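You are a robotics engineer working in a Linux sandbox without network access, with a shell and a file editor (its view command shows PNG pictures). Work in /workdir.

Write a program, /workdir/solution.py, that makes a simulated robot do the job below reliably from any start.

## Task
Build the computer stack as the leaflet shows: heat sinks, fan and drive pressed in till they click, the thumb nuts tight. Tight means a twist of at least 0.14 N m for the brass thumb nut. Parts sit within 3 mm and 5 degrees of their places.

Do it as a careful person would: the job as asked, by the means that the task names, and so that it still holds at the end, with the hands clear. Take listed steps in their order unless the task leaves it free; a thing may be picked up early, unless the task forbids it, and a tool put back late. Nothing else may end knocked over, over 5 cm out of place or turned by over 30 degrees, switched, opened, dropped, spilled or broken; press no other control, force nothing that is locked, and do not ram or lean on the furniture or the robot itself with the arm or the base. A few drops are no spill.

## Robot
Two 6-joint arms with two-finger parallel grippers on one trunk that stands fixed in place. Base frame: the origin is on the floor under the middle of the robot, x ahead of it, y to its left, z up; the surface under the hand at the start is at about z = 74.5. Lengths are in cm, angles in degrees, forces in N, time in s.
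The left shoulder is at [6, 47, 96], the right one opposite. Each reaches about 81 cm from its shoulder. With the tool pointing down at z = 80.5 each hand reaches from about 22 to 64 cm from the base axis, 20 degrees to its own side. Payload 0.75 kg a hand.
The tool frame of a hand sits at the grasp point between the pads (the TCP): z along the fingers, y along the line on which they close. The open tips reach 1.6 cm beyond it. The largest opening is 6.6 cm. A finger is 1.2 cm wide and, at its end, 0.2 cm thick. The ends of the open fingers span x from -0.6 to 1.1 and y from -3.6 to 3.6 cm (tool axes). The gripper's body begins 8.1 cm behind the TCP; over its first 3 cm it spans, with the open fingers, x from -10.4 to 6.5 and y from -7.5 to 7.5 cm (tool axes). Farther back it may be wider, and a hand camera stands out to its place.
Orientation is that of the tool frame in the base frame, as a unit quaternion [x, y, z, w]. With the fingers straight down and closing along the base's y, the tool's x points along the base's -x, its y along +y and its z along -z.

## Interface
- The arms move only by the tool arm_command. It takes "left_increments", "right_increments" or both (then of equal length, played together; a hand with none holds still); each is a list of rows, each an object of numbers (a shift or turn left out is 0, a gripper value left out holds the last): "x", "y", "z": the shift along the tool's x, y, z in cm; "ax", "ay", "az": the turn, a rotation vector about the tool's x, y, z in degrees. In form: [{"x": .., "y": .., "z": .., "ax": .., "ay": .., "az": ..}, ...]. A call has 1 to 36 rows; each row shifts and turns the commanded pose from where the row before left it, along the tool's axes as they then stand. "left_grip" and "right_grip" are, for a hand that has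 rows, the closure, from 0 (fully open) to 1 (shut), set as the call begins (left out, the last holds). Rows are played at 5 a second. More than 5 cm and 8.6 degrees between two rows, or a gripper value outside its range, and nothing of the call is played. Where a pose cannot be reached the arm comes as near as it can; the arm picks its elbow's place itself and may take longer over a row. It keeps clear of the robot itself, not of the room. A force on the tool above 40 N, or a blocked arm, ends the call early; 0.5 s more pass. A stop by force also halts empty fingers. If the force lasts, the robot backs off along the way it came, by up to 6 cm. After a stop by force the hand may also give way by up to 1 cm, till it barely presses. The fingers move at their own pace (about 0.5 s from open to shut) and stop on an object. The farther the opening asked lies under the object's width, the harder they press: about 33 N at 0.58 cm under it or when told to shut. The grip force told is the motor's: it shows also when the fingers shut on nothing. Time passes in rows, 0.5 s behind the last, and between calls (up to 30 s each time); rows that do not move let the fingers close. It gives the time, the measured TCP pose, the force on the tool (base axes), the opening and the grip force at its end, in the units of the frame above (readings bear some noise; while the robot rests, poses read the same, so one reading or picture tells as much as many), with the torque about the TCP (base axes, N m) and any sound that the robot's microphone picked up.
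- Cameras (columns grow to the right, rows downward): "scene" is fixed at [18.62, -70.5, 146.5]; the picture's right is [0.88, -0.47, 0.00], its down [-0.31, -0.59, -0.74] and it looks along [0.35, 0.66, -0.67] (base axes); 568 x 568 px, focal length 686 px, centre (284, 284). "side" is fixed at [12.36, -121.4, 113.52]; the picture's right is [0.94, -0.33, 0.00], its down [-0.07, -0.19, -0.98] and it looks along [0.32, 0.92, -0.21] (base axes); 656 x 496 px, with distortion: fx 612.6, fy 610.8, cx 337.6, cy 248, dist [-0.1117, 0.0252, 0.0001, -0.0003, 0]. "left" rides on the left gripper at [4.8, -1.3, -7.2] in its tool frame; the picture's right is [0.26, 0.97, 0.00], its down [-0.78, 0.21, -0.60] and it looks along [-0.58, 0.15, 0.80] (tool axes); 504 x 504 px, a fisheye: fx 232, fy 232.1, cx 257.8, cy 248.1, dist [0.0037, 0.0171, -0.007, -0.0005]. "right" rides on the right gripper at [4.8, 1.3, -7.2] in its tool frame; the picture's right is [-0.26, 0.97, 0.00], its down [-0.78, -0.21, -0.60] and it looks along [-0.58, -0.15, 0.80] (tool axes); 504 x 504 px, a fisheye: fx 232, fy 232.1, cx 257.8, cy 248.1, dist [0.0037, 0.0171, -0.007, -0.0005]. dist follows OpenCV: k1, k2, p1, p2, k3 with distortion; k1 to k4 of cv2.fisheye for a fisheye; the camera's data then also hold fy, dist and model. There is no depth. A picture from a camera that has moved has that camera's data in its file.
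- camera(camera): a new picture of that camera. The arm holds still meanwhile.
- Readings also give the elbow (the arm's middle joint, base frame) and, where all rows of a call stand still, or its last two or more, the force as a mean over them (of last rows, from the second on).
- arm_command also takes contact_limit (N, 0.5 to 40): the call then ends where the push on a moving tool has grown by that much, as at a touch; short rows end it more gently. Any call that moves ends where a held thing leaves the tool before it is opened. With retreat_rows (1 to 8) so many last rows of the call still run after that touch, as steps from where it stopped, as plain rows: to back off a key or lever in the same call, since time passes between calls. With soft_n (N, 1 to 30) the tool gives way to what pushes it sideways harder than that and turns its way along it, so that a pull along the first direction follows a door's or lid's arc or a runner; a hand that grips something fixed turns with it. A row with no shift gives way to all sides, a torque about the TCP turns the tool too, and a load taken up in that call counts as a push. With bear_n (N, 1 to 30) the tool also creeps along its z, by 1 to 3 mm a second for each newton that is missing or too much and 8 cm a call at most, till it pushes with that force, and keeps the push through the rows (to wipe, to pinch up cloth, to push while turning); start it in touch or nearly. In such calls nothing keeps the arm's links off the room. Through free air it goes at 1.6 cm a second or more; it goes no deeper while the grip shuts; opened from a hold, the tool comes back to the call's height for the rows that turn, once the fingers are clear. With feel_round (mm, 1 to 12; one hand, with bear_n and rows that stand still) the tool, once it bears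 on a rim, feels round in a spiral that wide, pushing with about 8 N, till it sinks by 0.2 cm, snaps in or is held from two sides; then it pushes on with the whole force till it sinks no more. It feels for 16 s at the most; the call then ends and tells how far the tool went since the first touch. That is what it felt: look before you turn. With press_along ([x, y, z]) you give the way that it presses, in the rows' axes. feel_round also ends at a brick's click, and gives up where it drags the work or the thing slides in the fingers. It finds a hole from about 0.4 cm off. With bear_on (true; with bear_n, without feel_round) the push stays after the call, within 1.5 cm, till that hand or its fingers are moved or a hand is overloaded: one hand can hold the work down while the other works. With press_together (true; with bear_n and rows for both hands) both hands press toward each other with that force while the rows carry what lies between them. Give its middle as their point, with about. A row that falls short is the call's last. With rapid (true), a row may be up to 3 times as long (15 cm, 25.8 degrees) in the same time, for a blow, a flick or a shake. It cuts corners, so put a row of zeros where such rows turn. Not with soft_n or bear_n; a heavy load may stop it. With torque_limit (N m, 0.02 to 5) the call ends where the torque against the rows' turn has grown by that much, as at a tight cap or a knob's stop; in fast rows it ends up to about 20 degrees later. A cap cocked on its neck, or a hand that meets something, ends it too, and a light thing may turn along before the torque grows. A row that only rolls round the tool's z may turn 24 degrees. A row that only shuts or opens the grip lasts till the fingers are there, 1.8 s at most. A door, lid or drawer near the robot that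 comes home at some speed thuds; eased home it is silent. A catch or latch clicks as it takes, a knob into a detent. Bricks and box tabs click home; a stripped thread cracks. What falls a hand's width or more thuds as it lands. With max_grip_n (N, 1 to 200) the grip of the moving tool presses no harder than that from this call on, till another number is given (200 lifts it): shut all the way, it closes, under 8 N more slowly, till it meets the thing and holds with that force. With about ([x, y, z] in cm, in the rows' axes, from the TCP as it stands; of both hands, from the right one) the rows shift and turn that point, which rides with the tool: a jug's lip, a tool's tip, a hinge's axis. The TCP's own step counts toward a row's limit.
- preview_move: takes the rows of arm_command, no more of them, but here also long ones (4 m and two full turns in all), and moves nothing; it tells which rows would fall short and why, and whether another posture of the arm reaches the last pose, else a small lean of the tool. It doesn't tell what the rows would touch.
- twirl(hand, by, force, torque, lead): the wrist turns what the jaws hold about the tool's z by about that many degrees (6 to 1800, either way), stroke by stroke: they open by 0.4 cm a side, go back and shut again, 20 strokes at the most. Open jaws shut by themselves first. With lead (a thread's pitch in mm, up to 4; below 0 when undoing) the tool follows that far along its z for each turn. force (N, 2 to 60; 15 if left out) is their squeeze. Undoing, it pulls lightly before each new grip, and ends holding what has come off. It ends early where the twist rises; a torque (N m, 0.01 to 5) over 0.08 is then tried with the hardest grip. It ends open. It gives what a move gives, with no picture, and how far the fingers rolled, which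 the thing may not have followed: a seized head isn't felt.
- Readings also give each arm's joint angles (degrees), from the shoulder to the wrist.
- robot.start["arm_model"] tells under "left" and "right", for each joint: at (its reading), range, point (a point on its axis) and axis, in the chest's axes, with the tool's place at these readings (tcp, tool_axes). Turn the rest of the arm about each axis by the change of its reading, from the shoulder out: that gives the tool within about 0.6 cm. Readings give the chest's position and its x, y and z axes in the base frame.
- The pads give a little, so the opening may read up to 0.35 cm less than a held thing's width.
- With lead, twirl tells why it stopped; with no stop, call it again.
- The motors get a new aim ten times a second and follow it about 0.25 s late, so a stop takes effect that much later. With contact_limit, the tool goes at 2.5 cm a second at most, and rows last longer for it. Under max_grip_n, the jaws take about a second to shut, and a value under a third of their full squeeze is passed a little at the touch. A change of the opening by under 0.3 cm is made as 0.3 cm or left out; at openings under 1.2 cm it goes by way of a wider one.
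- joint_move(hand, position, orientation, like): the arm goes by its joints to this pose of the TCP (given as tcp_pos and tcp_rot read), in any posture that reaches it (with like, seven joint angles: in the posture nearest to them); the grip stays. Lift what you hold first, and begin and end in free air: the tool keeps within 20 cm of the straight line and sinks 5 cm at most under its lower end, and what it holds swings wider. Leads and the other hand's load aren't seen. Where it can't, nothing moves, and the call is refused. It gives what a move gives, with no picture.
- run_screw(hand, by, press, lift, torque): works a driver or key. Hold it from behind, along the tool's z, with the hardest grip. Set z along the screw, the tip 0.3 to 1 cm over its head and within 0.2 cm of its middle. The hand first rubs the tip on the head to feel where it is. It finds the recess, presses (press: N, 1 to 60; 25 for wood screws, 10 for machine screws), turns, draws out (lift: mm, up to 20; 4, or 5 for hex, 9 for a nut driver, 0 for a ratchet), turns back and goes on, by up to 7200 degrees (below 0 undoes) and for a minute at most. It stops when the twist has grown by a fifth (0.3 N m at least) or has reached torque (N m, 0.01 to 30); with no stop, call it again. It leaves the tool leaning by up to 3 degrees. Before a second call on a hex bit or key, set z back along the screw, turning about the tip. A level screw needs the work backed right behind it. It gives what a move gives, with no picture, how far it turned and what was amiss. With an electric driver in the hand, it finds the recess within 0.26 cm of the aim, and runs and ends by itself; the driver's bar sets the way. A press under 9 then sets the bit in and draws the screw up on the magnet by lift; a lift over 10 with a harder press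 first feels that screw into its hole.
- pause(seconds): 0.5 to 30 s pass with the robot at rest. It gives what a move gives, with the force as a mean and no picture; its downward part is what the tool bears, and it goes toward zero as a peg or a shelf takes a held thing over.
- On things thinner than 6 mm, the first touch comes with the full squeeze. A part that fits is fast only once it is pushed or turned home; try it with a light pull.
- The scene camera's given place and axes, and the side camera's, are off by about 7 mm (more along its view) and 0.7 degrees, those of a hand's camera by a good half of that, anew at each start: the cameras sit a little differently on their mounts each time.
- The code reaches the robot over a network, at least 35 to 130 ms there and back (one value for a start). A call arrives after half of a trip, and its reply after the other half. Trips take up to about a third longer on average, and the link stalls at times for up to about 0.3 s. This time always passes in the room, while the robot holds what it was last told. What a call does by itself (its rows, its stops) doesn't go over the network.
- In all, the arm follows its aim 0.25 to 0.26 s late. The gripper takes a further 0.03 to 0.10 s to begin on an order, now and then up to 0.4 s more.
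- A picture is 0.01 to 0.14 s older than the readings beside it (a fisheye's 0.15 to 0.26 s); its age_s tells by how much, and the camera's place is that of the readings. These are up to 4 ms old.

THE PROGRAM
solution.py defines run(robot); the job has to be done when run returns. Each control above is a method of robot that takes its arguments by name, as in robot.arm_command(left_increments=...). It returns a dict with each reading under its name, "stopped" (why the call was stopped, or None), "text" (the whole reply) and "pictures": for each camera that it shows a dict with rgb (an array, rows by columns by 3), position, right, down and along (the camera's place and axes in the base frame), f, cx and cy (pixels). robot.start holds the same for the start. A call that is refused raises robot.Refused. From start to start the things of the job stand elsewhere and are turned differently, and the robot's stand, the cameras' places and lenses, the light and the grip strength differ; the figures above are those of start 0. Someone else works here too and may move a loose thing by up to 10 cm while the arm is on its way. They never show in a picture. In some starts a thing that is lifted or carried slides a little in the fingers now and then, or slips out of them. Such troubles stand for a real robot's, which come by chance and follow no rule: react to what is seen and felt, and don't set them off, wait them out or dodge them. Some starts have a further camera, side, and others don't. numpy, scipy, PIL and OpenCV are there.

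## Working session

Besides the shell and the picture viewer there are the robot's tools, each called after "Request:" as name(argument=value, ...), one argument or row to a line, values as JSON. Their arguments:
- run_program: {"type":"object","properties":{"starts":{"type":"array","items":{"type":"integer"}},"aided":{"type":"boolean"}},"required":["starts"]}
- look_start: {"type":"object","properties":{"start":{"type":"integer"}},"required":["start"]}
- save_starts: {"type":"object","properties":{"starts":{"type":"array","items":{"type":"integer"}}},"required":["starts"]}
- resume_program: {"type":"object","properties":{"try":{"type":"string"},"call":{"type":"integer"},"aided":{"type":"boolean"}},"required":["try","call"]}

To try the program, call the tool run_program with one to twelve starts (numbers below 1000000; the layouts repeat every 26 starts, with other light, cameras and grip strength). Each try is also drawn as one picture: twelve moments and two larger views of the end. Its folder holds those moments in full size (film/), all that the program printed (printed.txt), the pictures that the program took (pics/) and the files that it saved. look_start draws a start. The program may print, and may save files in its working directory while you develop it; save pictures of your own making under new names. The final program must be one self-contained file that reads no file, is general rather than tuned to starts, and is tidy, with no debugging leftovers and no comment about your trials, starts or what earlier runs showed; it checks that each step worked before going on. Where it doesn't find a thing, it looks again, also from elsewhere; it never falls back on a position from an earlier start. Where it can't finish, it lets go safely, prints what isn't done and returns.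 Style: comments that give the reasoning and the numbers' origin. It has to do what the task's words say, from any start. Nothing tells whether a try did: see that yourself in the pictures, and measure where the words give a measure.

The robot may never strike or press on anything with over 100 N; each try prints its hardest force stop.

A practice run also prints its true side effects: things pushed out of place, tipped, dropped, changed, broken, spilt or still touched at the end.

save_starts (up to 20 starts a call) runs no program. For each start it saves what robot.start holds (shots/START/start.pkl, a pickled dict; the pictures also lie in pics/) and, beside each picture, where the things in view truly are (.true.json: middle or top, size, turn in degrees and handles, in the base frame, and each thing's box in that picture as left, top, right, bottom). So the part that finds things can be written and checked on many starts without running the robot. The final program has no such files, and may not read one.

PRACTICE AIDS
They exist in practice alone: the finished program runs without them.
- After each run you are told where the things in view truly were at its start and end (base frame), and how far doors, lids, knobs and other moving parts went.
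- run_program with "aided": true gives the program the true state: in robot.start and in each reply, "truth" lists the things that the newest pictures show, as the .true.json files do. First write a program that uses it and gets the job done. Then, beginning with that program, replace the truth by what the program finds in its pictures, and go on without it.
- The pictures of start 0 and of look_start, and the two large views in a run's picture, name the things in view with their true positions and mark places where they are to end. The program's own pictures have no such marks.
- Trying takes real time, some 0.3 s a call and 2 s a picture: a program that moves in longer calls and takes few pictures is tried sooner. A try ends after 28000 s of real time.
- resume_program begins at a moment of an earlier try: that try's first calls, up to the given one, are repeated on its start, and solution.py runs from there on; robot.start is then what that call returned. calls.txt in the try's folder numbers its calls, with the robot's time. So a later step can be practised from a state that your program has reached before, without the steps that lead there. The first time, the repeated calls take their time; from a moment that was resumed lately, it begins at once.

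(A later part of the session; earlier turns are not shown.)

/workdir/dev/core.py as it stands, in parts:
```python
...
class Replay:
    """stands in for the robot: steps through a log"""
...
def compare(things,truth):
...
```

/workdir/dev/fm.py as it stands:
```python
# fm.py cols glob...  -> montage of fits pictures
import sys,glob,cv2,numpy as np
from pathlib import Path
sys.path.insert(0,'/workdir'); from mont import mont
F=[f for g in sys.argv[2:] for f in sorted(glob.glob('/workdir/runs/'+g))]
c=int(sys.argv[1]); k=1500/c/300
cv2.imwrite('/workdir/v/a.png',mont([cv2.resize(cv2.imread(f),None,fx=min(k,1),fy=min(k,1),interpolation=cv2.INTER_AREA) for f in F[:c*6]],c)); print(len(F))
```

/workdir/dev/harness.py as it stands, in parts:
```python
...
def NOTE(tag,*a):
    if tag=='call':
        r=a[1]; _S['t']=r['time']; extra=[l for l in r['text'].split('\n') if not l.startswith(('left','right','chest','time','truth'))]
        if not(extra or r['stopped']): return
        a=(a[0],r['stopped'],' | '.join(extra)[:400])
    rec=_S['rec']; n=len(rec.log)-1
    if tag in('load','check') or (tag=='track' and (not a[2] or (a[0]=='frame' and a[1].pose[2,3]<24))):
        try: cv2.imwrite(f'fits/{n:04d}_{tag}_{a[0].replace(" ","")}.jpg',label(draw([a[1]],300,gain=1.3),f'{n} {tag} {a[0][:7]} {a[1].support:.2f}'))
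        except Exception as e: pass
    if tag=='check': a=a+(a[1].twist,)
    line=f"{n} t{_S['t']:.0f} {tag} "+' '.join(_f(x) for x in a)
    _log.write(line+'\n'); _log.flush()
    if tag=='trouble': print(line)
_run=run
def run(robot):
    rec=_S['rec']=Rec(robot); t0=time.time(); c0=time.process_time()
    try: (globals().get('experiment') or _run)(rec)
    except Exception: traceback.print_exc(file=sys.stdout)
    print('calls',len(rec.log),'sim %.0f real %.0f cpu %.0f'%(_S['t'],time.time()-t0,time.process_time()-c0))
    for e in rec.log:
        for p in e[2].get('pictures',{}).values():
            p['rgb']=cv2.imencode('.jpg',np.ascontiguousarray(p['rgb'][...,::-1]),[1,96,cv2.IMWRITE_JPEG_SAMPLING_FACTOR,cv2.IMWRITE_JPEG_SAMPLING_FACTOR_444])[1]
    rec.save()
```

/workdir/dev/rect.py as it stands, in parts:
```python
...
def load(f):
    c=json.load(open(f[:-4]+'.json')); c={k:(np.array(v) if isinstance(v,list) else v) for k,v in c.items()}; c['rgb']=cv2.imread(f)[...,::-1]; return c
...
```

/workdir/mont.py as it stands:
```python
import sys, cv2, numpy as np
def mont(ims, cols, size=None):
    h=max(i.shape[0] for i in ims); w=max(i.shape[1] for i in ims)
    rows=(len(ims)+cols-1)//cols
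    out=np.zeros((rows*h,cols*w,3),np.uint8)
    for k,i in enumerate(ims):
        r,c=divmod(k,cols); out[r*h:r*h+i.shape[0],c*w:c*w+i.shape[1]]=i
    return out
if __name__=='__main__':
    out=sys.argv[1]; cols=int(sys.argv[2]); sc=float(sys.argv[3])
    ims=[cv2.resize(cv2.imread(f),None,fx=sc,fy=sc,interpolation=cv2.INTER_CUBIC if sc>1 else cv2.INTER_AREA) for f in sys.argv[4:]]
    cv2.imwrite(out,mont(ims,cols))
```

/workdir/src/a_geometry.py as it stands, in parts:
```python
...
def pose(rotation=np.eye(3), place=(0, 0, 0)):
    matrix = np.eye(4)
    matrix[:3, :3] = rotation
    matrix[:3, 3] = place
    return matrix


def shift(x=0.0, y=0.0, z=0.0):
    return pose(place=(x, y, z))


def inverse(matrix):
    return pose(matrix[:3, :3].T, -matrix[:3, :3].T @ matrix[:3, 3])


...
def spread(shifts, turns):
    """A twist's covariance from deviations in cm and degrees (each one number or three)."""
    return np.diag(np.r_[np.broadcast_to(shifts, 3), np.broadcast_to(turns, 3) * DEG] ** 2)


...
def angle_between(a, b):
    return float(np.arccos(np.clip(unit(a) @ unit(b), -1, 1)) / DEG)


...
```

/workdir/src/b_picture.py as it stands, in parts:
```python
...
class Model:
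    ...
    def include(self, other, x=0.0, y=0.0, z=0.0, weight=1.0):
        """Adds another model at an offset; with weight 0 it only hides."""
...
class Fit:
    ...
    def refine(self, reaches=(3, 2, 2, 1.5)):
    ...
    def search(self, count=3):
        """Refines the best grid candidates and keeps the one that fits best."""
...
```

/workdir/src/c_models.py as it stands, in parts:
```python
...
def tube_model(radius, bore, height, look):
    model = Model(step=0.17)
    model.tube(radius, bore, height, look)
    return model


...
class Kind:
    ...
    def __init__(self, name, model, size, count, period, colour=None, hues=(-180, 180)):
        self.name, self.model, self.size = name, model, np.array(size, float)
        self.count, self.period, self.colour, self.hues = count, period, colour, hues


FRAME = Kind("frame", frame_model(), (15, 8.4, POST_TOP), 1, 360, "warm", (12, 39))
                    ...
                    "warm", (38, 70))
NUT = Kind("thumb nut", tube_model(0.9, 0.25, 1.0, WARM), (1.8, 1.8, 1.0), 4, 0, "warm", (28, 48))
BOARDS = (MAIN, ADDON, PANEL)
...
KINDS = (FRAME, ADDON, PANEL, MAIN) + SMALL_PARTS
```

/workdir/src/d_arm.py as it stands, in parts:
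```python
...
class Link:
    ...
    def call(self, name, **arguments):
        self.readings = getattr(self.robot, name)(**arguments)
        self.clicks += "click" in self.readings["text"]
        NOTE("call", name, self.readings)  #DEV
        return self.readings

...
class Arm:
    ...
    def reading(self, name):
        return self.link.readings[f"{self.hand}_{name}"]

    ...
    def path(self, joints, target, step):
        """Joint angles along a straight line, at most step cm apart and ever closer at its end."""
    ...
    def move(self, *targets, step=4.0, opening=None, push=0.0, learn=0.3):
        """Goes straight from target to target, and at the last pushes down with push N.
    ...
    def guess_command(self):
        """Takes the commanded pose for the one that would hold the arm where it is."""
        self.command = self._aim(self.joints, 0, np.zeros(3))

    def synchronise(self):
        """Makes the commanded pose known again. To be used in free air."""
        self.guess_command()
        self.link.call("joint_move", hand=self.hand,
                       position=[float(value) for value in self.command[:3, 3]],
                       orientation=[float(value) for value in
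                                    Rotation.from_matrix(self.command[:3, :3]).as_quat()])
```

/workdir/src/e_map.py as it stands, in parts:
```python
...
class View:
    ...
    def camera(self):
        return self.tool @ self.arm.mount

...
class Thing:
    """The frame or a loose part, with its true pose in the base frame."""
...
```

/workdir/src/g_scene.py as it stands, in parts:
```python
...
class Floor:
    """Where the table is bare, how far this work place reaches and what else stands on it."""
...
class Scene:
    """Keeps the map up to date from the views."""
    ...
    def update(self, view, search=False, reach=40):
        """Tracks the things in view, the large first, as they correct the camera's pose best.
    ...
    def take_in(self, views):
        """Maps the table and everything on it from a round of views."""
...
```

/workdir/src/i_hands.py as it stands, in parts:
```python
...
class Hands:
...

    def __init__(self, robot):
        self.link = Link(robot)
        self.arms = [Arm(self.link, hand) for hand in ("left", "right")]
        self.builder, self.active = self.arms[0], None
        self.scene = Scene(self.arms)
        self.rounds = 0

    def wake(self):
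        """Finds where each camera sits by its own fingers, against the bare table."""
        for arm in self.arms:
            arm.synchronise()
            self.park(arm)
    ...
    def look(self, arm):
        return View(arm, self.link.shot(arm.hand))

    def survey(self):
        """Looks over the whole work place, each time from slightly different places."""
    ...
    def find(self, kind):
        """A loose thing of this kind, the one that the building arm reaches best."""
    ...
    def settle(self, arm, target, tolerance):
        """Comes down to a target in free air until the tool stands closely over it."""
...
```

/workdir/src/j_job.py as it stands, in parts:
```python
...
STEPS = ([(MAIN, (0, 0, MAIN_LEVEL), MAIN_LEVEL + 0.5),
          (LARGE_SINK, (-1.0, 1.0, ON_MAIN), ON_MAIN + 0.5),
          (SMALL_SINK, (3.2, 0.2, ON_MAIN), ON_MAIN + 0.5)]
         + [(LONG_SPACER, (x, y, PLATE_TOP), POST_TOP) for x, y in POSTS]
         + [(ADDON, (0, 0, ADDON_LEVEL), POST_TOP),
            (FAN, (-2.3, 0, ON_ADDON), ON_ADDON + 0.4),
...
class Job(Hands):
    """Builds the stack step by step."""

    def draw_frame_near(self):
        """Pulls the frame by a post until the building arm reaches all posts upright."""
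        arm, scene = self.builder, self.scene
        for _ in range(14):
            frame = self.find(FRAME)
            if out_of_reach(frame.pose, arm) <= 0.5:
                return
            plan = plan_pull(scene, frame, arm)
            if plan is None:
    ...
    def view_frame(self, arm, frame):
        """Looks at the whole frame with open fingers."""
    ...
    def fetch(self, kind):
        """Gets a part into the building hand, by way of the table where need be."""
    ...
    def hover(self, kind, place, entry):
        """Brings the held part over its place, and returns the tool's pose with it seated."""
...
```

```bash
cd /workdir; ls runs | tail -8; ls runs/013*21*; awk '$1>=630' runs/013*21*/notes.txt | grep -v " track " | cut -c1-520 | head -150
```

```text
012_start19
012_start22
012_start46
012_start7
012_start70
013_start17
013_start2
013_start21
calls.txt
film
film.png
fits
log.pkl
notes.txt
pics
printed.txt
solution.py
630 t1013 move left [-0.05  0.08 -0.4 ] 0.00 [0.4, -0.4, -6.8] 2.28
632 t1015 check short spacer sup 0.73 exp 38 sur 2 [ 0.06  0.03 -0.21][ 0.1 -0.2  0. ]
633 t1019 move left [-0.13  0.02 -0.27] 0.00 [3.0, -0.6, 3.3] 6.53
634 t1019 grasp left top panel [56.24 33.47 75.76] 0.00 0.30
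635 t1021 move left [-0.04 -0.02 -0.13] 0.00 [-7.8, 2.2, 2.3] 6.53
636 t1022 move left [ 0.02 -0.05 -0.09] 0.00 [-13.1, 3.4, 1.6] 6.53
637 t1023 move left [-0.02  0.05 -0.06] 0.00 [8.8, -3.1, -0.9] 6.53
637 t1023 settle 2 0.06 [-0.02  0.06 -0.06]
638 t1024 move left [-0.16  0.02 -0.08] 0.00 [-6.1, 0.9, 3.2] 6.53
639 t1026 closed 5.78 5.90 [-0.    0.    0.02][ 0.  0. -0.]
640 t1028 move left [-0.28  0.08 -0.18] 0.00 [1.6, 0.4, -6.2] 5.78
641 t1028 load top panel sup 0.74 exp 274 sur 0 (0.74 0.74) [0.02 0.   0.01][ 0.  -0.1 -0. ] [0.36 0.   1.1 ]
642 t1029 call arm_command stopped in row 4 (left hand): the held thing left the tool; the commanded pose is now the measured one stopped in row 4 (left hand): the held thing left the tool; the commanded pose is now the measured one
642 t1029 move left [18.51 14.54 -0.19] 0.00 [-11.9, 3.9, 0.2] 0.00
643 t1031 move left [-0.01 -0.02 -0.94] 0.00 [0.6, -0.2, -5.7] 0.00
646 t1033 new top panel sup 0.91 exp 291 sur 0 0.30 -104.83 [55.95 33.57 75.62]
646 t1033 trouble the top panel slipped out of the fingers
647 t1035 move left [-0.5   0.17 -0.03] 0.00 [-5.5, 2.0, 2.9] 6.60
648 t1035 grasp left top panel [55.97 33.57 75.75] 0.00 0.04
649 t1037 move left [-0.07  0.13  0.17] 0.00 [-10.9, 3.2, 3.0] 6.60
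650 t1038 move left [0.05 0.04 0.1 ] 0.00 [-12.6, 3.5, 1.8] 6.60
651 t1039 move left [0.04 0.05 0.13] 0.00 [-3.6, 1.3, 2.8] 6.60
651 t1039 settle 2 0.07 [0.04 0.05 0.13]
652 t1040 move left [-0.06 -0.07 -0.02] 0.00 [-0.2, 0.9, 3.3] 6.60
653 t1042 closed 5.78 5.90 [0.   0.04 0.05][-0.2 -0.  -0. ]
654 t1044 move left [-0.34 -0.05 -0.38] 0.00 [-0.6, 0.9, -6.4] 5.78
655 t1044 load top panel sup 0.75 exp 273 sur 0 (0.75 0.75) [-0.02  0.01  0.01][ 0.3 -0.  -0.1] [0.42 0.   1.13]
656 t1047 move left [-0.2   0.17 -0.2 ] 0.00 [7.4, -6.7, -3.1] 5.78
657 t1047 load top panel sup 0.64 exp 273 sur 0 (0.64 0.64) [-0.  0. -0.][-0.  0. -0.] [0.42 0.01 1.13]
658 t1050 move left [-0.09  0.01 -0.1 ] 0.00 [-10.7, 7.3, -0.6] 5.78
658 t1050 seat top panel 0.03
659 t1051 move left [-0.13  0.06 -0.08] 0.00 [2.8, -2.9, 2.4] 5.78
660 t1052 move left [ 0.05 -0.09 -0.11] 0.00 [-10.6, 7.0, 0.8] 5.78
661 t1053 move left [ 0.03 -0.01 -0.08] 0.00 [10.1, -8.1, -1.9] 5.78
662 t1054 move left [ 0.03 -0.   -0.09] 0.00 [11.5, -7.4, -1.7] 5.78
663 t1056 move left [-0.1   0.02 -0.16] 0.00 [12.6, -8.8, -3.1] 5.78
664 t1056 move left [ 0.01 -0.01 -0.12] 0.00 [7.6, -4.9, -4.3] 5.78
664 t1056 settle 5 0.04 [ 0.01 -0.01 -0.12]
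665 t1058 move left [-0.08 -0.01  0.28] 0.00 [3.5, -2.2, 2.3] 5.78
665 t1058 gap top panel 0.39 0.91
666 t1060 move left [-0.08  0.06  0.28] 4 [-4.0, 3.2, 3.8] 5.78
666 t1060 gap top panel 0.28 4
667 t1061 move left [-0.01  0.02 -0.01] 0.00 [0.4, -0.7, -3.0] 5.78
669 t1063 move left [-0.1   0.15  0.08] 0.00 [1.1, -1.9, -4.7] 6.60
671 t1064 check top panel sup 0.86 exp 246 sur 0 [-0.05 -0.05 -0.06][-0.2  0.2  0.1]
672 t1071 move left [-0.1   0.21  0.19] 0.00 [8.0, -10.1, -0.7] 6.60
674 t1075 move left [-0.27  0.13  0.16] 0.00 [8.4, -2.3, 1.5] 6.60
676 t1077 move left [-0.09  0.18 -0.18] 0.00 [-8.0, 2.4, -2.1] 6.60
678 t1079 move left [-0.08 -0.   -0.13] 0.00 [-10.0, 1.5, -0.7] 6.60
680 t1082 move left [-0.14 -0.11  0.2 ] 0.00 [-11.8, 10.2, -3.3] 6.60
682 t1084 move left [ 0.   -0.01 -0.03] 0.00 [11.8, -9.9, 0.0] 6.60
684 t1088 move left [0.11 0.03 0.31] 0.00 [4.9, -2.6, 3.1] 6.60
685 t1092 move right [ 0.12  0.05 -0.27] 0.00 [-5.5, -10.6, -2.9] 6.60
687 t1094 move right [0.11 0.03 0.03] 0.00 [7.2, 5.4, -1.2] 6.60
689 t1096 move right [-0.01 -0.05 -0.12] 0.00 [-8.7, -6.8, -3.1] 6.60
691 t1098 move right [-0.16 -0.   -0.02] 0.00 [-9.4, -5.0, -0.2] 6.60
693 t1101 move right [-0.16 -0.05 -0.05] 0.00 [-13.0, -14.9, -4.6] 6.60
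694 t1101 new frame sup 0.62 exp 890 sur 0 0.09 22.66 [47.95 16.67 74.48]
695 t1122 move right [-0.02 -0.01  0.42] 0.00 [5.3, 3.0, 1.4] 6.60
696 t1126 move left [-0.1   0.08 -0.17] 0.00 [-4.8, 8.2, 2.2] 6.60
697 t1126 trouble the thumb nut isn't where it was
698 t1129 move left [ 0.34  0.28 -0.08] 0.00 [-7.7, 8.8, 1.3] 6.60
699 t1129 grasp left thumb nut [34.53  8.89 75.15] 0.00 0.03
700 t1131 move left [0.05 0.05 0.  ] 0.00 [-1.5, 0.4, -0.3] 3.00
701 t1132 move left [ 0.05 -0.08  0.1 ] 0.00 [0.9, -1.5, 2.9] 3.00
702 t1134 move left [-0.03  0.01 -0.09] 0.00 [0.6, -1.8, 3.3] 3.00
703 t1135 closed 1.75 1.80 [0.01 0.03 0.02][-0.  0. -0.]
704 t1136 move left [-0.05  0.17 -0.16] 0.00 [1.2, -0.3, -5.9] 0.40
705 t1138 call arm_command stopped in row 1 (left hand): the held thing left the tool; the commanded pose is now the measured one stopped in row 1 (left hand): the held thing left the tool; the commanded pose is now the measured one
705 t1138 move left [-0.07 -0.01 -8.67] 0.00 [-3.6, 3.7, 0.3] 0.00
708 t1140 new thumb nut sup 0.61 exp 46 sur 3 0.93 37.45 [34.57  9.11 74.83]
708 t1140 trouble the thumb nut slipped out of the fingers
709 t1142 move left [-0.15 -0.09  0.02] 0.00 [-4.5, 5.2, -0.4] 6.60
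710 t1142 grasp left thumb nut [34.7   9.01 75.  ] 0.00 0.01
711 t1144 move left [-0.07 -0.05  0.1 ] 0.00 [-5.6, 6.0, 1.0] 3.00
712 t1146 move left [-0.    0.06 -0.09] 0.00 [1.4, -1.6, 3.4] 3.00
713 t1147 move left [ 0.    0.   -0.02] 0.00 [-1.9, 3.5, 4.6] 3.00
714 t1148 closed 1.75 1.80 [-0.03 -0.03  0.02][ 0.  -0.1  0. ]
715 t1150 move left [-0.14  0.05 -0.29] 0.00 [1.2, 0.1, -6.5] 1.75
716 t1150 load thumb nut sup 0.57 exp 26 sur 1 (0.34 0.57) [ 0.07  0.03 -0.27][ 0.6  2.6 -0. ] [0.55 0.01 1.61]
718 t1160 move left [-0.07 -0.11 -0.16] 0.00 [-9.1, 4.7, 1.0] 1.75
719 t1160 load thumb nut sup 0.57 exp 26 sur 0 (0.57 0.61) [-0.01  0.    0.02][0.  0.4 0. ] [0.55 0.01 1.62]
719 t1160 seat thumb nut 35.44
720 t1161 move left [-0.05 -0.16 -0.08] 0.00 [-5.4, 3.9, 2.7] 1.75
721 t1162 move left [ 0.05 -0.11  0.15] 0.00 [-2.0, 0.4, 1.3] 1.75
722 t1164 move left [ 0.02 -0.01  0.  ] 0.00 [2.1, -1.8, 3.1] 1.75
722 t1164 settle 2 0.03 [ 0.02 -0.01  0.  ]
723 t1165 move left [-0.01 -0.02  0.71] 0.00 [-7.5, 4.3, 15.6] 1.75
723 t1165 gap thumb nut 0.71 0.61
724 t1167 move left [ 0.03 -0.    0.53] 4 [-2.8, 2.2, 16.2] 1.75
724 t1167 gap thumb nut 0.53 4
725 t1229 call twirl it turns too hard, or the strokes slip, at about 0.18 N m fingers rolled: 135.0 | strokes: 3 | stopped: it turns too hard, or the strokes slip, at about 0.18 N m
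725 t1229 gap thumb nut -0.06 
right_joint angles: [28.0, -29.8, 0.0, 129.0, -3.2, 80.9, 26.5]
right_elbow: [-2.6, -51.59, 125.01]
chest position: [0.01, -0.01, 96.0]
chest axes: [[1.0, 0.0, 0.0], [0.0, 1.0, 0.0], [0.0, 0.0, 1.0]]
fingers rolled: 135.0
strokes: 3
stopped: it turns too hard, or the strokes slip, at about 0.18 N m
726 t1230 move left [0. 0. 0.] 0.00 [-0.5, 2.1, 3.1] 6.57
728 t1233 move left [-0.55 -0.24 -0.69] 0.00 [0.0, 0.2, -5.1] 2.77
731 t1234 check thumb nut sup 0.15 exp 35 sur 1 [ 0.02 -0.13  0.08][ 0.1  0.1 -0. ]
733 t1246 move left [ 0.02  0.1  -0.19] 0.00 [-6.8, 10.6, -3.0] 6.57
735 t1250 move left [0.06 0.06 0.  ] 0.00 [9.3, -3.7, 0.2] 6.57
737 t1251 move left [-0.07  0.04 -0.16] 0.00 [-9.4, 2.8, -1.9] 6.57
739 t1253 move left [ 0.07  0.07 -0.32] 0.00 [-9.7, 3.8, -1.1] 6.57
741 t1257 move left [-0.87  0.8   0.29] 0.00 [-15.0, 13.1, -3.5] 6.57
743 t1259 move left [-0.2  -0.14 -0.14] 0.00 [15.8, -16.6, 2.6] 6.57
745 t1263 move left [-0.23 -0.01  0.17] 0.00 [6.1, -1.6, 2.0] 6.57
746 t1266 move right [-0.07 -0.05 -0.37] 0.00 [-6.4, -8.8, -2.4] 6.60
748 t1269 move right [ 0.11 -0.09  0.1 ] 0.00 [7.5, 6.3, 1.2] 6.60
750 t1271 move right [ 0.17 -0.03 -0.14] 0.00 [-9.2, -5.0, -2.6] 6.60
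752 t1273 move right [ 0.03  0.14 -0.04] 0.00 [-9.6, -4.4, -1.4] 6.60
754 t1276 move right [-0.18  0.15 -0.12] 0.00 [-9.1, -8.7, -1.5] 6.60
755 t1276 new frame sup 0.65 exp 784 sur 4 0.08 23.15 [48.11 15.66 74.53]
755 t1276 new thumb nut sup 0.82 exp 46 sur 0 0.94 36.78 [30.33 10.27 74.41]
755 t1276 new thumb nut sup 0.24 exp 46 sur 3 0.00 36.88 [50.95 28.15 75.12]
756 t1293 move right [ 0.06 -0.06  0.2 ] 0.00 [5.4, 3.1, 1.2] 6.60
757 t1297 move left [ 0.24  0.06 -0.17] 0.00 [-5.6, 9.2, 1.8] 6.57
758 t1297 trouble the thumb nut isn't where it was
758 t1297 trouble the thumb nut can't be reached
758 t1297 trouble the thumb nut can't be reached
759 t1303 move left [-0.11  0.03  0.27] 0.00 [0.9, -0.7, -5.5] 6.57
```

View /workdir/start0/pics/000_scene.png

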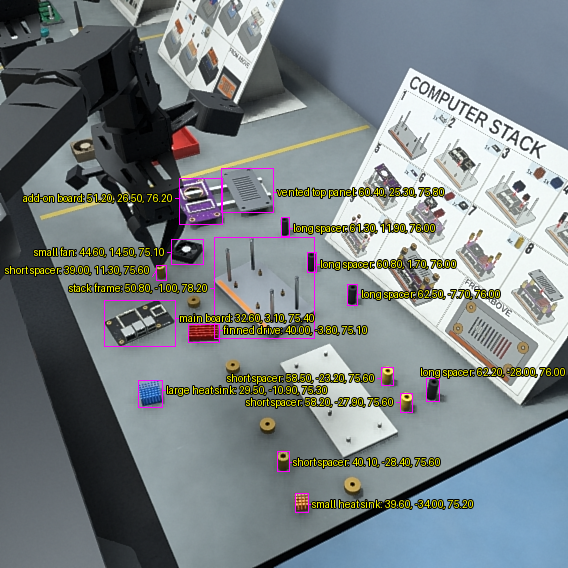

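```bash
cd /workdir; cat > dev/pv.py <<'EOF'
# pv.py run cols size halfbox n[:x,y]...  -> crops of logged pictures (by call number)
import sys,pickle,cv2,numpy as np
sys.path.insert(0,'/workdir'); from mont import mont
log=pickle.load(open(f'/workdir/runs/{sys.argv[1]}/log.pkl','rb')); cols,size,half=map(int,sys.argv[2:5]); ims=[]
for a in sys.argv[5:]:
    n,*c=a.split(':'); p=list(log[int(n)][2]['pictures'].values())[0]['rgb']
    im=cv2.imdecode(p,1) if p.ndim<3 else p[...,::-1]
    x,y=map(int,c[0].split(',')) if c else (252,252); s=size/2/half
    im=cv2.warpAffine(np.ascontiguousarray(im),np.array([[s,0,-(x-half)*s],[0,s,-(y-half)*s]]),(size,size),flags=cv2.INTER_CUBIC)
    cv2.putText(im,n,(3,14),0,.5,(0,255,255),1); ims.append(im)
cv2.imwrite('/workdir/v/a.png',mont(ims,cols))
EOF
python dev/pv.py 013_start21 3 500 150 708:257,252 716:257,252 719:257,252 730:257,252 731:257,252 671:257,252 2>&1 || python - <<'EOF'
import pickle
log=pickle.load(open('/workdir/runs/013_start21/log.pkl','rb'))
print([(i,e[0]) for i,e in enumerate(log) if i>660 and e[0]=='camera'])
EOF
ls runs/013_start21/film
```

```text
Traceback (most recent call last):
  File "/workdir/dev/pv.py", line 6, in <module>
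    n,*c=a.split(':'); p=list(log[int(n)][2]['pictures'].values())[0]['rgb']
                         ~~~~~~~~~~~~~~~~~~~~~~~~~~~~~~~~~~~~~~~~~^^^
IndexError: list index out of range
[(671, 'camera'), (673, 'camera'), (675, 'camera'), (677, 'camera'), (679, 'camera'), (681, 'camera'), (683, 'camera'), (686, 'camera'), (688, 'camera'), (690, 'camera'), (692, 'camera'), (694, 'camera'), (697, 'camera'), (699, 'camera'), (708, 'camera'), (710, 'camera'), (716, 'camera'), (719, 'camera'), (731, 'camera'), (734, 'camera'), (736, 'camera'), (738, 'camera'), (740, 'camera'), (742, 'camera'), (744, 'camera'), (747, 'camera'), (749, 'camera'), (751, 'camera'), (753, 'camera'), (755, 'camera'), (758, 'camera')]
00_0s.png
01_37s.png
02_97s.png
03_151s.png
04_211s.png
05_300s.png
06_461s.png
07_640s.png
08_837s.png
09_983s.png
10_1150s.png
11_1303s.png
```

```bash
cd /workdir; python dev/pv.py 013_start21 3 500 110 710:257,252 716:257,282 719:257,282 731:257,252 671:257,252 699:257,252
```

```text
(no output)
```

View /workdir/v/a.png

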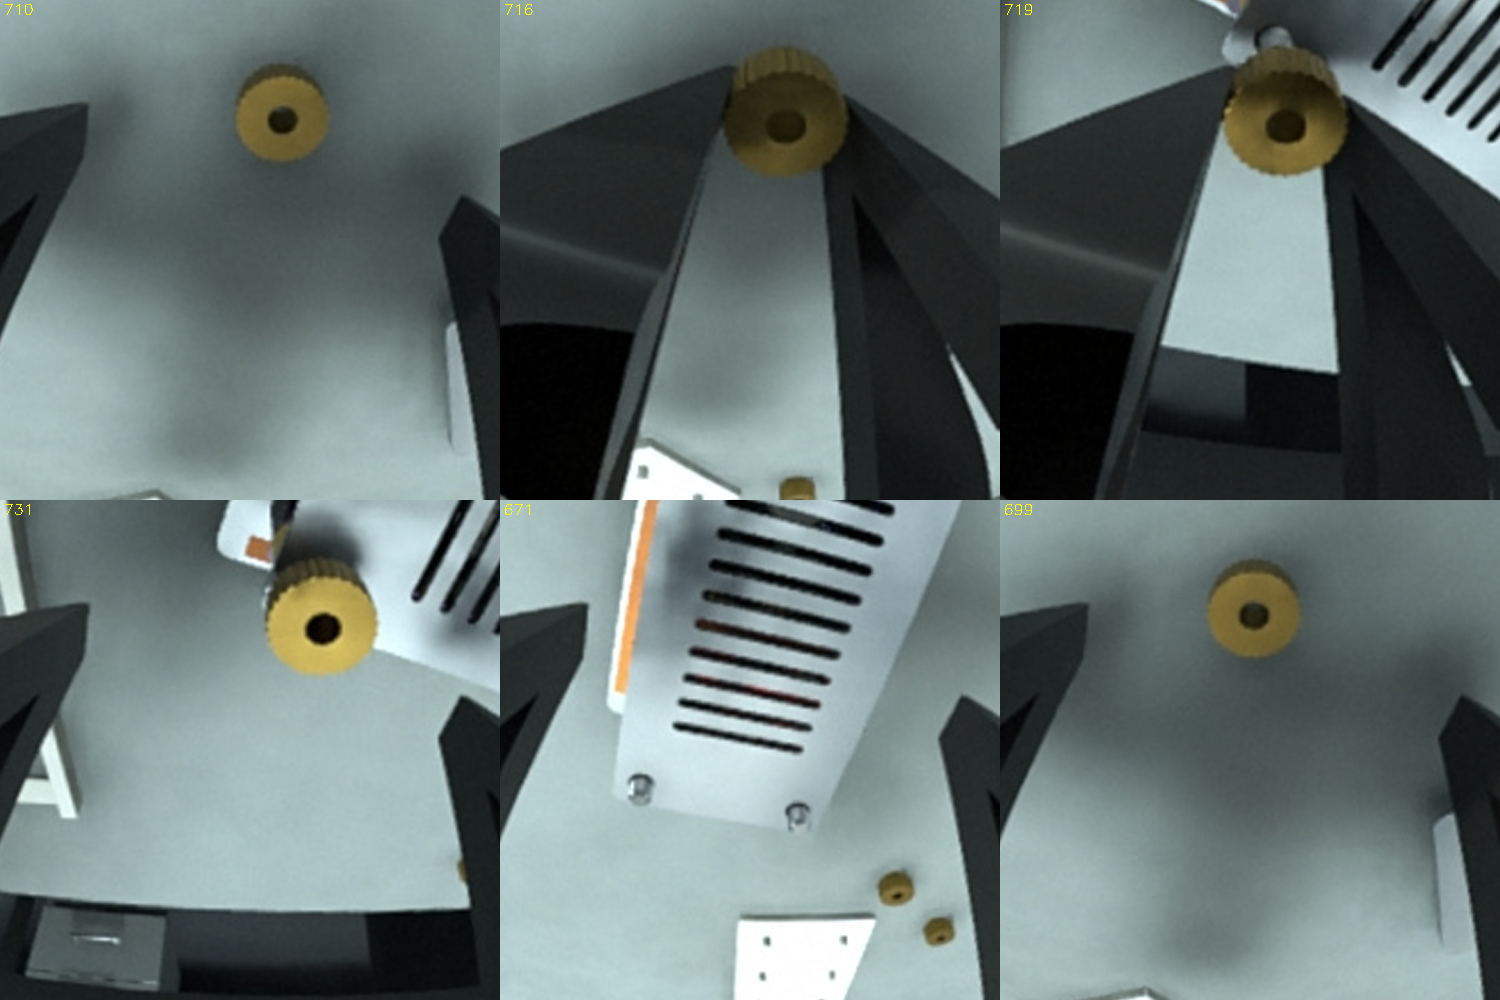

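```bash
cd /workdir; cat dev/rec.py; cat > dev/nut.py <<'EOF'
exec(open('/workdir/dev/core.py').read())
r=Replay('013_start21'); idx=[i for i,e in enumerate(r.log) for h in e[2].get('pictures',{}) if h in r.arms and e[0] in('camera','start')]
V=dict(zip(idx,r.views))
S=[v for i,v in V.items() if v.camera[2,3]>98 and i>0][2:13]
sc=Scene(r.arms.values()); sc.take_in(S)
print(compare(sc.map.things,[t for t in r.truth])[:100], [(a.offsets/DEG).round(2) for a in r.arms.values()])
for n,xy in((699,(34.53,8.89)),(710,(34.7,9.01))):
    v=V[n]; out=[]
    for rad in np.arange(.86,1.06,.02):
        for h in np.arange(.6,1.3,.1):
            f=Fit(v.picture,tube_model(rad,.28,h,WARM),inverse(v.camera)@shift(*xy,TABLE),spread([.3,.3,.005],.05)).search()
            out.append((f.support,rad,h,f))
    out.sort(key=lambda o:-o[0]); print(n,v.camera[:3,3],[(round(o[0],2),round(o[1],2),round(o[2],2)) for o in out[:8]])
    _,rad,h,f=out[0]
    for b in np.arange(.22,.36,.02):
        print(round(b,2),round(Fit(v.picture,tube_model(rad,b,h,WARM),f.pose,spread(.005,.05)).refine().support,2),end='; ')
    print()
EOF
python dev/nut.py
```

```text
# recording proxy for development runs
import pickle
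class Rec:
    def __init__(s,robot):
        s._r=robot; s.start=robot.start; s.Refused=robot.Refused; s.log=[('start',{},robot.start)]
    def __getattr__(s,name):
        f=getattr(s._r,name)
        def g(**kw):
            r=f(**kw); s.log.append((name,kw,r)); return r
        return g
    def save(s,name='log.pkl'): pickle.dump(s.log,open(name,'wb'))
nuts 4 maxerr [1.21 0.58 2.73] OFF small heat sink yaw 5 tilt 0/0 dz 0.00; MISSING frame [47.4, 16.8 [array([ 0.57, -0.01,  0.02, -1.12, -2.05, -3.66]), array([-1.64, -0.4 , -0.08,  3.43, -0.24, -0.15])]
699 [30.88 10.88 85.68] [(np.float64(0.66), np.float64(0.96), np.float64(0.9)), (np.float64(0.66), np.float64(0.96), np.float64(1.0)), (np.float64(0.66), np.float64(0.98), np.float64(0.8)), (np.float64(0.65), np.float64(0.94), np.float64(1.1)), (np.float64(0.63), np.float64(0.94), np.float64(1.0)), (np.float64(0.61), np.float64(0.92), np.float64(1.2)), (np.float64(0.6), np.float64(0.98), np.float64(0.7)), (np.float64(0.6), np.float64(0.98), np.float64(0.9))]
0.22 0.54; 0.24 0.55; 0.26 0.59; 0.28 0.66; 0.3 0.73; 0.32 0.74; 0.34 0.67; 
710 [30.58 10.66 85.64] [(np.float64(0.69), np.float64(0.96), np.float64(0.9)), (np.float64(0.67), np.float64(0.94), np.float64(1.0)), (np.float64(0.67), np.float64(0.96), np.float64(1.0)), (np.float64(0.67), np.float64(0.98), np.float64(0.8)), (np.float64(0.66), np.float64(0.94), np.float64(1.1)), (np.float64(0.63), np.float64(0.98), np.float64(0.9)), (np.float64(0.62), np.float64(0.92), np.float64(1.2)), (np.float64(0.62), np.float64(0.94), np.float64(1.2))]
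0.22 0.55; 0.24 0.57; 0.26 0.61; 0.28 0.69; 0.3 0.75; 0.32 0.74; 0.34 0.66; 
```

```bash
cd /workdir; head -3 runs/013_start21/calls.txt | cut -c1-200; sed -n '668,673p' runs/013_start21/calls.txt | cut -c1-160; python - <<'EOF'
import pickle,numpy as np
s=pickle.load(open('/workdir/shots/0/start.pkl','rb'))
m=s['arm_model']['left']; print(m['point'][-1],m['axis'][-1],m['tcp'],m['tool_axes'])
d=np.array(m['tcp'])-m['point'][-1]; a=np.array(m['axis'][-1]); print(np.array(m['tool_axes'])@(d-a*(a@d)))
EOF
```

```text
1 0.9 s joint_move
2 3.3 s arm_command
3 4.2 s joint_move
668 1061.6 s arm_command
669 1063.2 s arm_command
670 1064.0 s arm_command
671 1064.1 s camera
672 1070.9 s arm_command
673 1071.0 s camera
[26.63, 11.34, 21.7] [0.0082, -0.0133, 0.9999] [26.56, 11.46, 12.2] [[-1.0, 0.0029, 0.0074], [0.003, 0.9999, 0.0133], [-0.0074, 0.0133, -0.9999]]
[-0.00792647 -0.00633827 -0.00041306]
```

```bash
cd /workdir
python - <<'EOF'
import re
p='/workdir/dev/harness.py'; s=open(p).read()
s=s.replace("    rec=_S['rec']; n=len(rec.log)-1\n","""    rec=_S['rec']; n=len(rec.log)-1
    if tag=='step':
        _states[n]=snapshot(a[0]); pickle.dump(_states,open('states.pkl','wb')); a=a[1:]
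""")
s=s.replace("_run=run\n","""_states={}
def snapshot(job):
    sc=job.scene
    return pickle.dumps(dict(arms=[{k:getattr(a,k) for k in('offsets','mount','command','bias','tint')} for a in job.arms],
        things=[(t.kind.name,t.pose,t.on_table,t.misses,t.setbacks) for t in sc.map.things],cov=sc.map.covariance,floor=sc.floor.__dict__,
        built=getattr(job,'built',[]),active=job.active and job.active.hand,rounds=job.rounds))
def restore(rec,state=True):
    job=Job(rec); job.link.readings=rec.now
    if not state: return job
    S=pickle.load(open(f'/workdir/runs/{RESUME[0]}/states.pkl','rb')); st=pickle.loads(S[max(k for k in S if k<=RESUME[1]+1)]); sc=job.scene
    for a,d in zip(job.arms,st['arms']): a.__dict__.update(d)
    K={k.name:k for k in KINDS}
    for n,p,o,m,b in st['things']:
        t=Thing(K[n],sc.models[K[n]],p,o); t.misses,t.setbacks=m,b; sc.map.things.append(t)
    sc.map.covariance=st['cov']; sc.floor=Floor.__new__(Floor); sc.floor.__dict__.update(st['floor'])
    for i in st['built']: job.note_built(i)
    job.active={a.hand:a for a in job.arms}.get(st['active']); job.rounds=st['rounds']
    return job
_run=run
""")
s=s.replace("rec=_S['rec']=Rec(robot); t0","""rec=_S['rec']=Rec(robot)
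    if 'RESUME' in globals():
        old=pickle.load(open(f'/workdir/runs/{RESUME[0]}/log.pkl','rb'))[0][2]
        for p in old['pictures'].values(): p['rgb']=cv2.imdecode(p['rgb'],1)[...,::-1]
        rec.now=robot.start; rec.start=old; rec.log=[('start',{},old)]+[('skip',{},{})]*RESUME[1]
    t0""")
open(p,'w').write(s)
p='/workdir/src/c_models.py'; s=open(p).read()
s=s.replace('tube_model(0.9, 0.25, 1.0, WARM), (1.8, 1.8, 1.0), 4, 0, "warm", (28, 48))','tube_model(0.96, 0.31, 0.9, WARM + BRIGHT / 4), (1.92, 1.92, 0.9), 4, 0,\n           "warm", (28, 48))')
open(p,'w').write(s)
p='/workdir/src/j_job.py'; s=open(p).read()
s=s.replace('''    def draw_frame_near(self):''','''    def __init__(self, robot):
        super().__init__(robot)
        self.built = []

    def note_built(self, index):
        kind, place, _ = STEPS[index]
        self.built.append(index)
        self.scene.models[FRAME].include(kind.model, *place)
        self.scene.loose[kind] -= 1

    def draw_frame_near(self):''',1)
open(p,'w').write(s)
EOF
cat > solution.py <<'EOF'
RESUME=('013_start21',670)
exec(open('/workdir/dev/harness.py').read())
def side_look(job,frame,place,tag):
    arm=job.builder; keep=arm.tool
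    job.view_frame(arm,frame); v=job.look(arm)
    f=Fit(v.picture,NUT.model,inverse(v.camera)@frame.pose@shift(*place)@shift(z=.25),spread([.05,.05,.3],2)).search()
    NOTE('check',tag,f); print(tag,'nut above panel %.2f'%(f.twist[2]+.25),f.twist[:2],(f.twist[3:]/DEG),f.support)
def experiment(rec):
    job=restore(rec,False)
    for i in range(15): job.note_built(i)
    job.wake(); job.survey(); NOTE('step',job)
    print([(t.kind.name,t.middle) for t in job.scene.map.things])
    globals()['PAD_X']=0.05
    arm=job.builder
    for i in (15,16):
        kind,place,entry=STEPS[i]
        job.fetch(kind); tool=job.hover(kind,place,entry); depth=entry-place[2]
        print('load',arm.load.pose[:3,3],angle_between(arm.load.pose[:3,2],-UP),'depth',depth)
        job.settle(arm,shift(z=depth+.3)@tool,.05)
        for z in (depth,depth-.15,depth-.3,depth-.45):
            job.go(arm,shift(z=z)@tool,step=.3,learn=0); print('aim %.2f'%z,(arm.tool-tool)[:3,3],arm.reading('force'))
        for k in range(3):
            r=job.link.call('twirl',hand='left',by=720,force=15,lead=.8,**({'torque':.18} if k else {}))
            print('twirl',r['time'],(arm.tool-tool)[:3,3],arm.opening,r['text'].split('chest axes')[1][60:].replace('\n',' | '))
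            v=job.look(arm); frame=job.find(FRAME)
            f=Fit(v.picture,NUT.model,inverse(v.camera)@frame.pose@shift(*place)@shift(z=.25),spread([.05,.05,.3],2)).search()
            NOTE('check','tw',f); print('   nut above panel %.2f'%(f.twist[2]+.25),f.twist[:2],(f.twist[3:]/DEG),f.support)
            if r['stopped'] and k: break
        arm.guess_command(); arm.load=None; arm.move(shift(z=3)@arm.tool,learn=0); arm.synchronise()
        side_look(job,job.find(FRAME),place,'end')
        job.note_built(i); NOTE('step',job)
EOF
```

```text
(no output)
```

Request:
resume_program(
  try="013_start21",
  call=670,
  aided=true,
)

```text
start 21: the program ran to its end; ended at 1148 s after 46 calls; force stops 0; side effects: none; picture: runs/014_start21/film.png
truly, at the start (base frame, cm): stack frame middle [47.5, 13.3, 78.2], turned -98.0 degrees; main board middle [33.2, 41.8, 75.4], turned 178.0 degrees; add-on board middle [46.4, 33.5, 76.2], turned -90.0 degrees; vented top panel middle [55.6, 33.6, 75.8], turned -90.0 degrees; long spacer middle [61.2, 9.0, 76.0], turned 35.0 degrees; short spacer middle [35.5, -22.4, 75.6], turned -159.0 degrees; long spacer middle [60.7, -15.1, 76.0], turned 35.0 degrees; short spacer middle [63.0, -18.6, 75.6], turned -16.0 degrees; long spacer middle [32.9, -5.8, 76.0], turned -36.0 degrees; short spacer middle [30.3, -11.9, 75.6], turned -151.0 degrees; long spacer middle [46.3, 2.0, 76.0], turned 61.0 degrees; short spacer middle [35.7, -18.7, 75.6], turned 8.0 degrees; large heat sink middle [31.0, 17.5, 75.3], turned -165.0 degrees; small heat sink middle [53.5, -23.8, 75.2], turned 4.0 degrees; small fan middle [37.0, 16.5, 75.1], turned -101.0 degrees; finned drive middle [61.1, 13.7, 75.1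], turned 77.0 degrees
truly, at the end (base frame, cm): stack frame middle [47.3, 16.8, 78.2], turned -102.0 degrees; main board middle [47.3, 16.8, 77.1], turned -102.0 degrees; add-on board middle [47.3, 16.9, 79.1], turned -102.0 degrees; vented top panel middle [47.3, 16.9, 81.1], turned -102.0 degrees; long spacer middle [50.6, 21.8, 77.1], turned 85.0 degrees; short spacer middle [50.6, 21.8, 79.8], turned -32.0 degrees; long spacer middle [48.2, 10.9, 77.1], turned 43.0 degrees; short spacer middle [48.3, 10.9, 79.8], turned -29.0 degrees; long spacer middle [46.3, 22.8, 77.1], turned 106.0 degrees; short spacer middle [46.3, 22.8, 79.8], turned -13.0 degrees; long spacer middle [43.9, 11.8, 77.1], turned -42.0 degrees; short spacer middle [44.0, 11.8, 79.8], turned -36.0 degrees; large heat sink middle [48.5, 17.5, 77.3], turned 78.0 degrees; small heat sink middle [46.8, 13.6, 77.3], turned 168.0 degrees; small fan middle [47.7, 19.2, 79.5], turned 78.0 degrees; finned drive middle [46.7, 14.3, 79.3], turned -102.0 degrees
[('frame', array([47.61, 16.49, 78.2 ])), ('thumb nut', array([34.21,  8.78, 74.96])), ('thumb nut', array([29.98, 10.58, 74.95])), ('thumb nut', array([55.61, -1.21, 74.95]))]
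Traceback (most recent call last):
  File "<string>", line 54, in run
  File "solution.py", line 17, in experiment
    job.fetch(kind); tool=job.hover(kind,place,entry); depth=entry-place[2]
                          ~~~~~~~~~^^^^^^^^^^^^^^^^^^
  File "/workdir/src/j_job.py", line 98, in hover
    self.travel(arm, lookout)
    ~~~~~~~~~~~^^^^^^^^^^^^^^
  File "/workdir/src/i_hands.py", line 91, in travel
    self.go(arm, *stops, target, opening=opening)
    ~~~~~~~^^^^^^^^^^^^^^^^^^^^^^^^^^^^^^^^^^^^^^
  File "/workdir/src/i_hands.py", line 99, in go
    raise Trouble(f"the {name} slipped out of the fingers")
<run_path>.Trouble: the thumb nut slipped out of the fingers
calls 717 sim 1148 real 60 cpu 18
```

```bash
cd /workdir; awk '$1>=700' runs/014*21*/notes.txt | cut -c1-300; cat runs/014_start21/calls.txt | tail -18;  python dev/fm.py 5 '014_start21/fits/07*'
```

```text
701 t1113 move right [-0.01 -0.06  0.02] 0.00 [-14.0, -14.2, -4.7] 6.60
702 t1113 new frame sup 0.65 exp 750 sur 4 0.09 22.77 [46.08 18.56 74.26]
702 t1113 new thumb nut sup 0.38 exp 36 sur 0 0.79 37.79 [54.84  1.55 74.45]
702 t1113 new thumb nut sup 0.89 exp 34 sur 0 0.92 45.98 [33.49  9.82 74.41]
702 t1113 track frame sup 0.69 exp 384 sur 4 True
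702 t1113 track thumb nut sup 0.44 exp 44 sur 8 True
702 t1113 new thumb nut sup 0.51 exp 21 sur 2 0.00 37.81 [30.09 10.66 74.67]
702 t1113 track frame sup 0.72 exp 819 sur 11 True
702 t1113 new thumb nut sup 0.33 exp 44 sur 3 0.72 38.54 [61.04 -4.58 74.81]
702 t1113 new thumb nut sup 0.43 exp 44 sur 2 0.59 38.19 [56.62 -0.35 74.69]
702 t1113 track frame sup 0.68 exp 200 sur 2 True
702 t1113 track frame sup 0.88 exp 285 sur 10 True
702 t1113 new thumb nut sup 0.33 exp 44 sur 0 0.84 37.04 [60.68 -5.09 74.4 ]
702 t1113 new thumb nut sup 0.53 exp 44 sur 0 0.87 36.75 [56.56 -0.41 74.38]
702 t1113 track frame sup 0.76 exp 734 sur 2 True
702 t1113 track thumb nut sup 0.59 exp 34 sur 4 True
702 t1113 track frame sup 0.76 exp 504 sur 6 True
702 t1113 track thumb nut sup 0.54 exp 44 sur 7 True
702 t1113 new thumb nut sup 0.42 exp 44 sur 0 0.79 36.69 [59.8  -5.97 74.47]
702 t1113 new thumb nut sup 0.42 exp 44 sur 0 0.87 37.09 [55.74 -1.16 74.44]
702 t1113 new thumb nut sup 0.58 exp 44 sur 0 0.93 45.00 [30.04 10.65 74.43]
702 t1113 new thumb nut sup 0.40 exp 44 sur 0 0.89 37.38 [55.61 -0.91 74.43]
702 t1113 new thumb nut sup 0.49 exp 44 sur 0 0.89 37.65 [59.62 -5.74 74.41]
702 t1113 new thumb nut sup 0.50 exp 44 sur 0 0.88 37.63 [55.5  -0.92 74.43]
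702 t1113 track frame sup 0.75 exp 73 sur 1 True
702 t1113 new thumb nut sup 0.47 exp 44 sur 0 0.88 37.33 [59.69 -6.   74.4 ]
702 t1113 new thumb nut sup 0.63 exp 44 sur 0 0.90 37.59 [55.65 -1.17 74.36]
702 t1113 step 
703 t1131 move right [-0.06  0.05  0.04] 0.00 [5.2, 3.0, 1.4] 6.60
704 t1135 move left [-0.15  0.16 -0.21] 0.00 [-5.1, 7.7, 1.2] 6.60
705 t1135 track frame sup 0.58 exp 135 sur 2 True
705 t1135 track thumb nut sup 0.41 exp 44 sur 19 False
705 t1135 track thumb nut sup 0.66 exp 44 sur 11 True
705 t1135 grasp left thumb nut [30.17 10.17 74.96] 0.00 0.00
706 t1137 move left [-0.06  0.09 -0.16] 0.00 [-6.6, 8.8, 2.5] 3.10
707 t1138 move left [-0.06  0.07  0.01] 0.00 [-3.1, 6.6, 3.2] 3.10
708 t1140 move left [-0.01 -0.01 -0.02] 0.00 [-3.5, 3.6, 3.5] 3.10
709 t1141 closed 1.75 1.92 [ 0.   -0.01  0.04][-0.  0.  0.]
710 t1142 move left [ 0.02 -0.01 -0.2 ] 0.00 [0.6, -0.2, -6.8] 1.75
711 t1142 load thumb nut sup 0.76 exp 25 sur 1 (0.69 0.76) [ 0.02  0.01 -0.18][-0.8 -0.4 -0. ] [0.05 0.04 1.7 ]
712 t1144 call arm_command stopped in row 3 (left hand): the held thing left the tool; the commanded pose is now the measured one stopped in row 3 (left hand): the held thing left the tool; the commanded pose is now the measured one
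712 t1144 move left [-16.41 -12.41  -1.33] 0.00 [-1.1, 2.5, 0.3] 0.00
713 t1146 move left [-0.01  0.17 -0.26] 0.00 [-0.5, -1.0, -6.4] 0.00
716 t1148 track frame sup 0.61 exp 452 sur 2 True
716 t1148 track thumb nut sup 0.55 exp 44 sur 2 True
716 t1148 track thumb nut sup 0.27 exp 44 sur 2 False
716 t1148 new thumb nut sup 0.75 exp 42 sur 1 0.92 38.02 [30.34 10.33 74.32]
699 1110.8 s arm_command
700 1110.9 s camera
701 1113.3 s arm_command
702 1113.4 s camera
703 1131.3 s arm_command
704 1135.4 s arm_command
705 1135.5 s camera
706 1137.2 s arm_command
707 1138.4 s arm_command
708 1139.9 s arm_command
709 1140.9 s arm_command
710 1142.5 s arm_command
711 1142.6 s camera
712 1144.5 s arm_command
713 1145.7 s arm_command
714 1146.6 s joint_move
715 1147.8 s arm_command
716 1147.9 s camera
5
```

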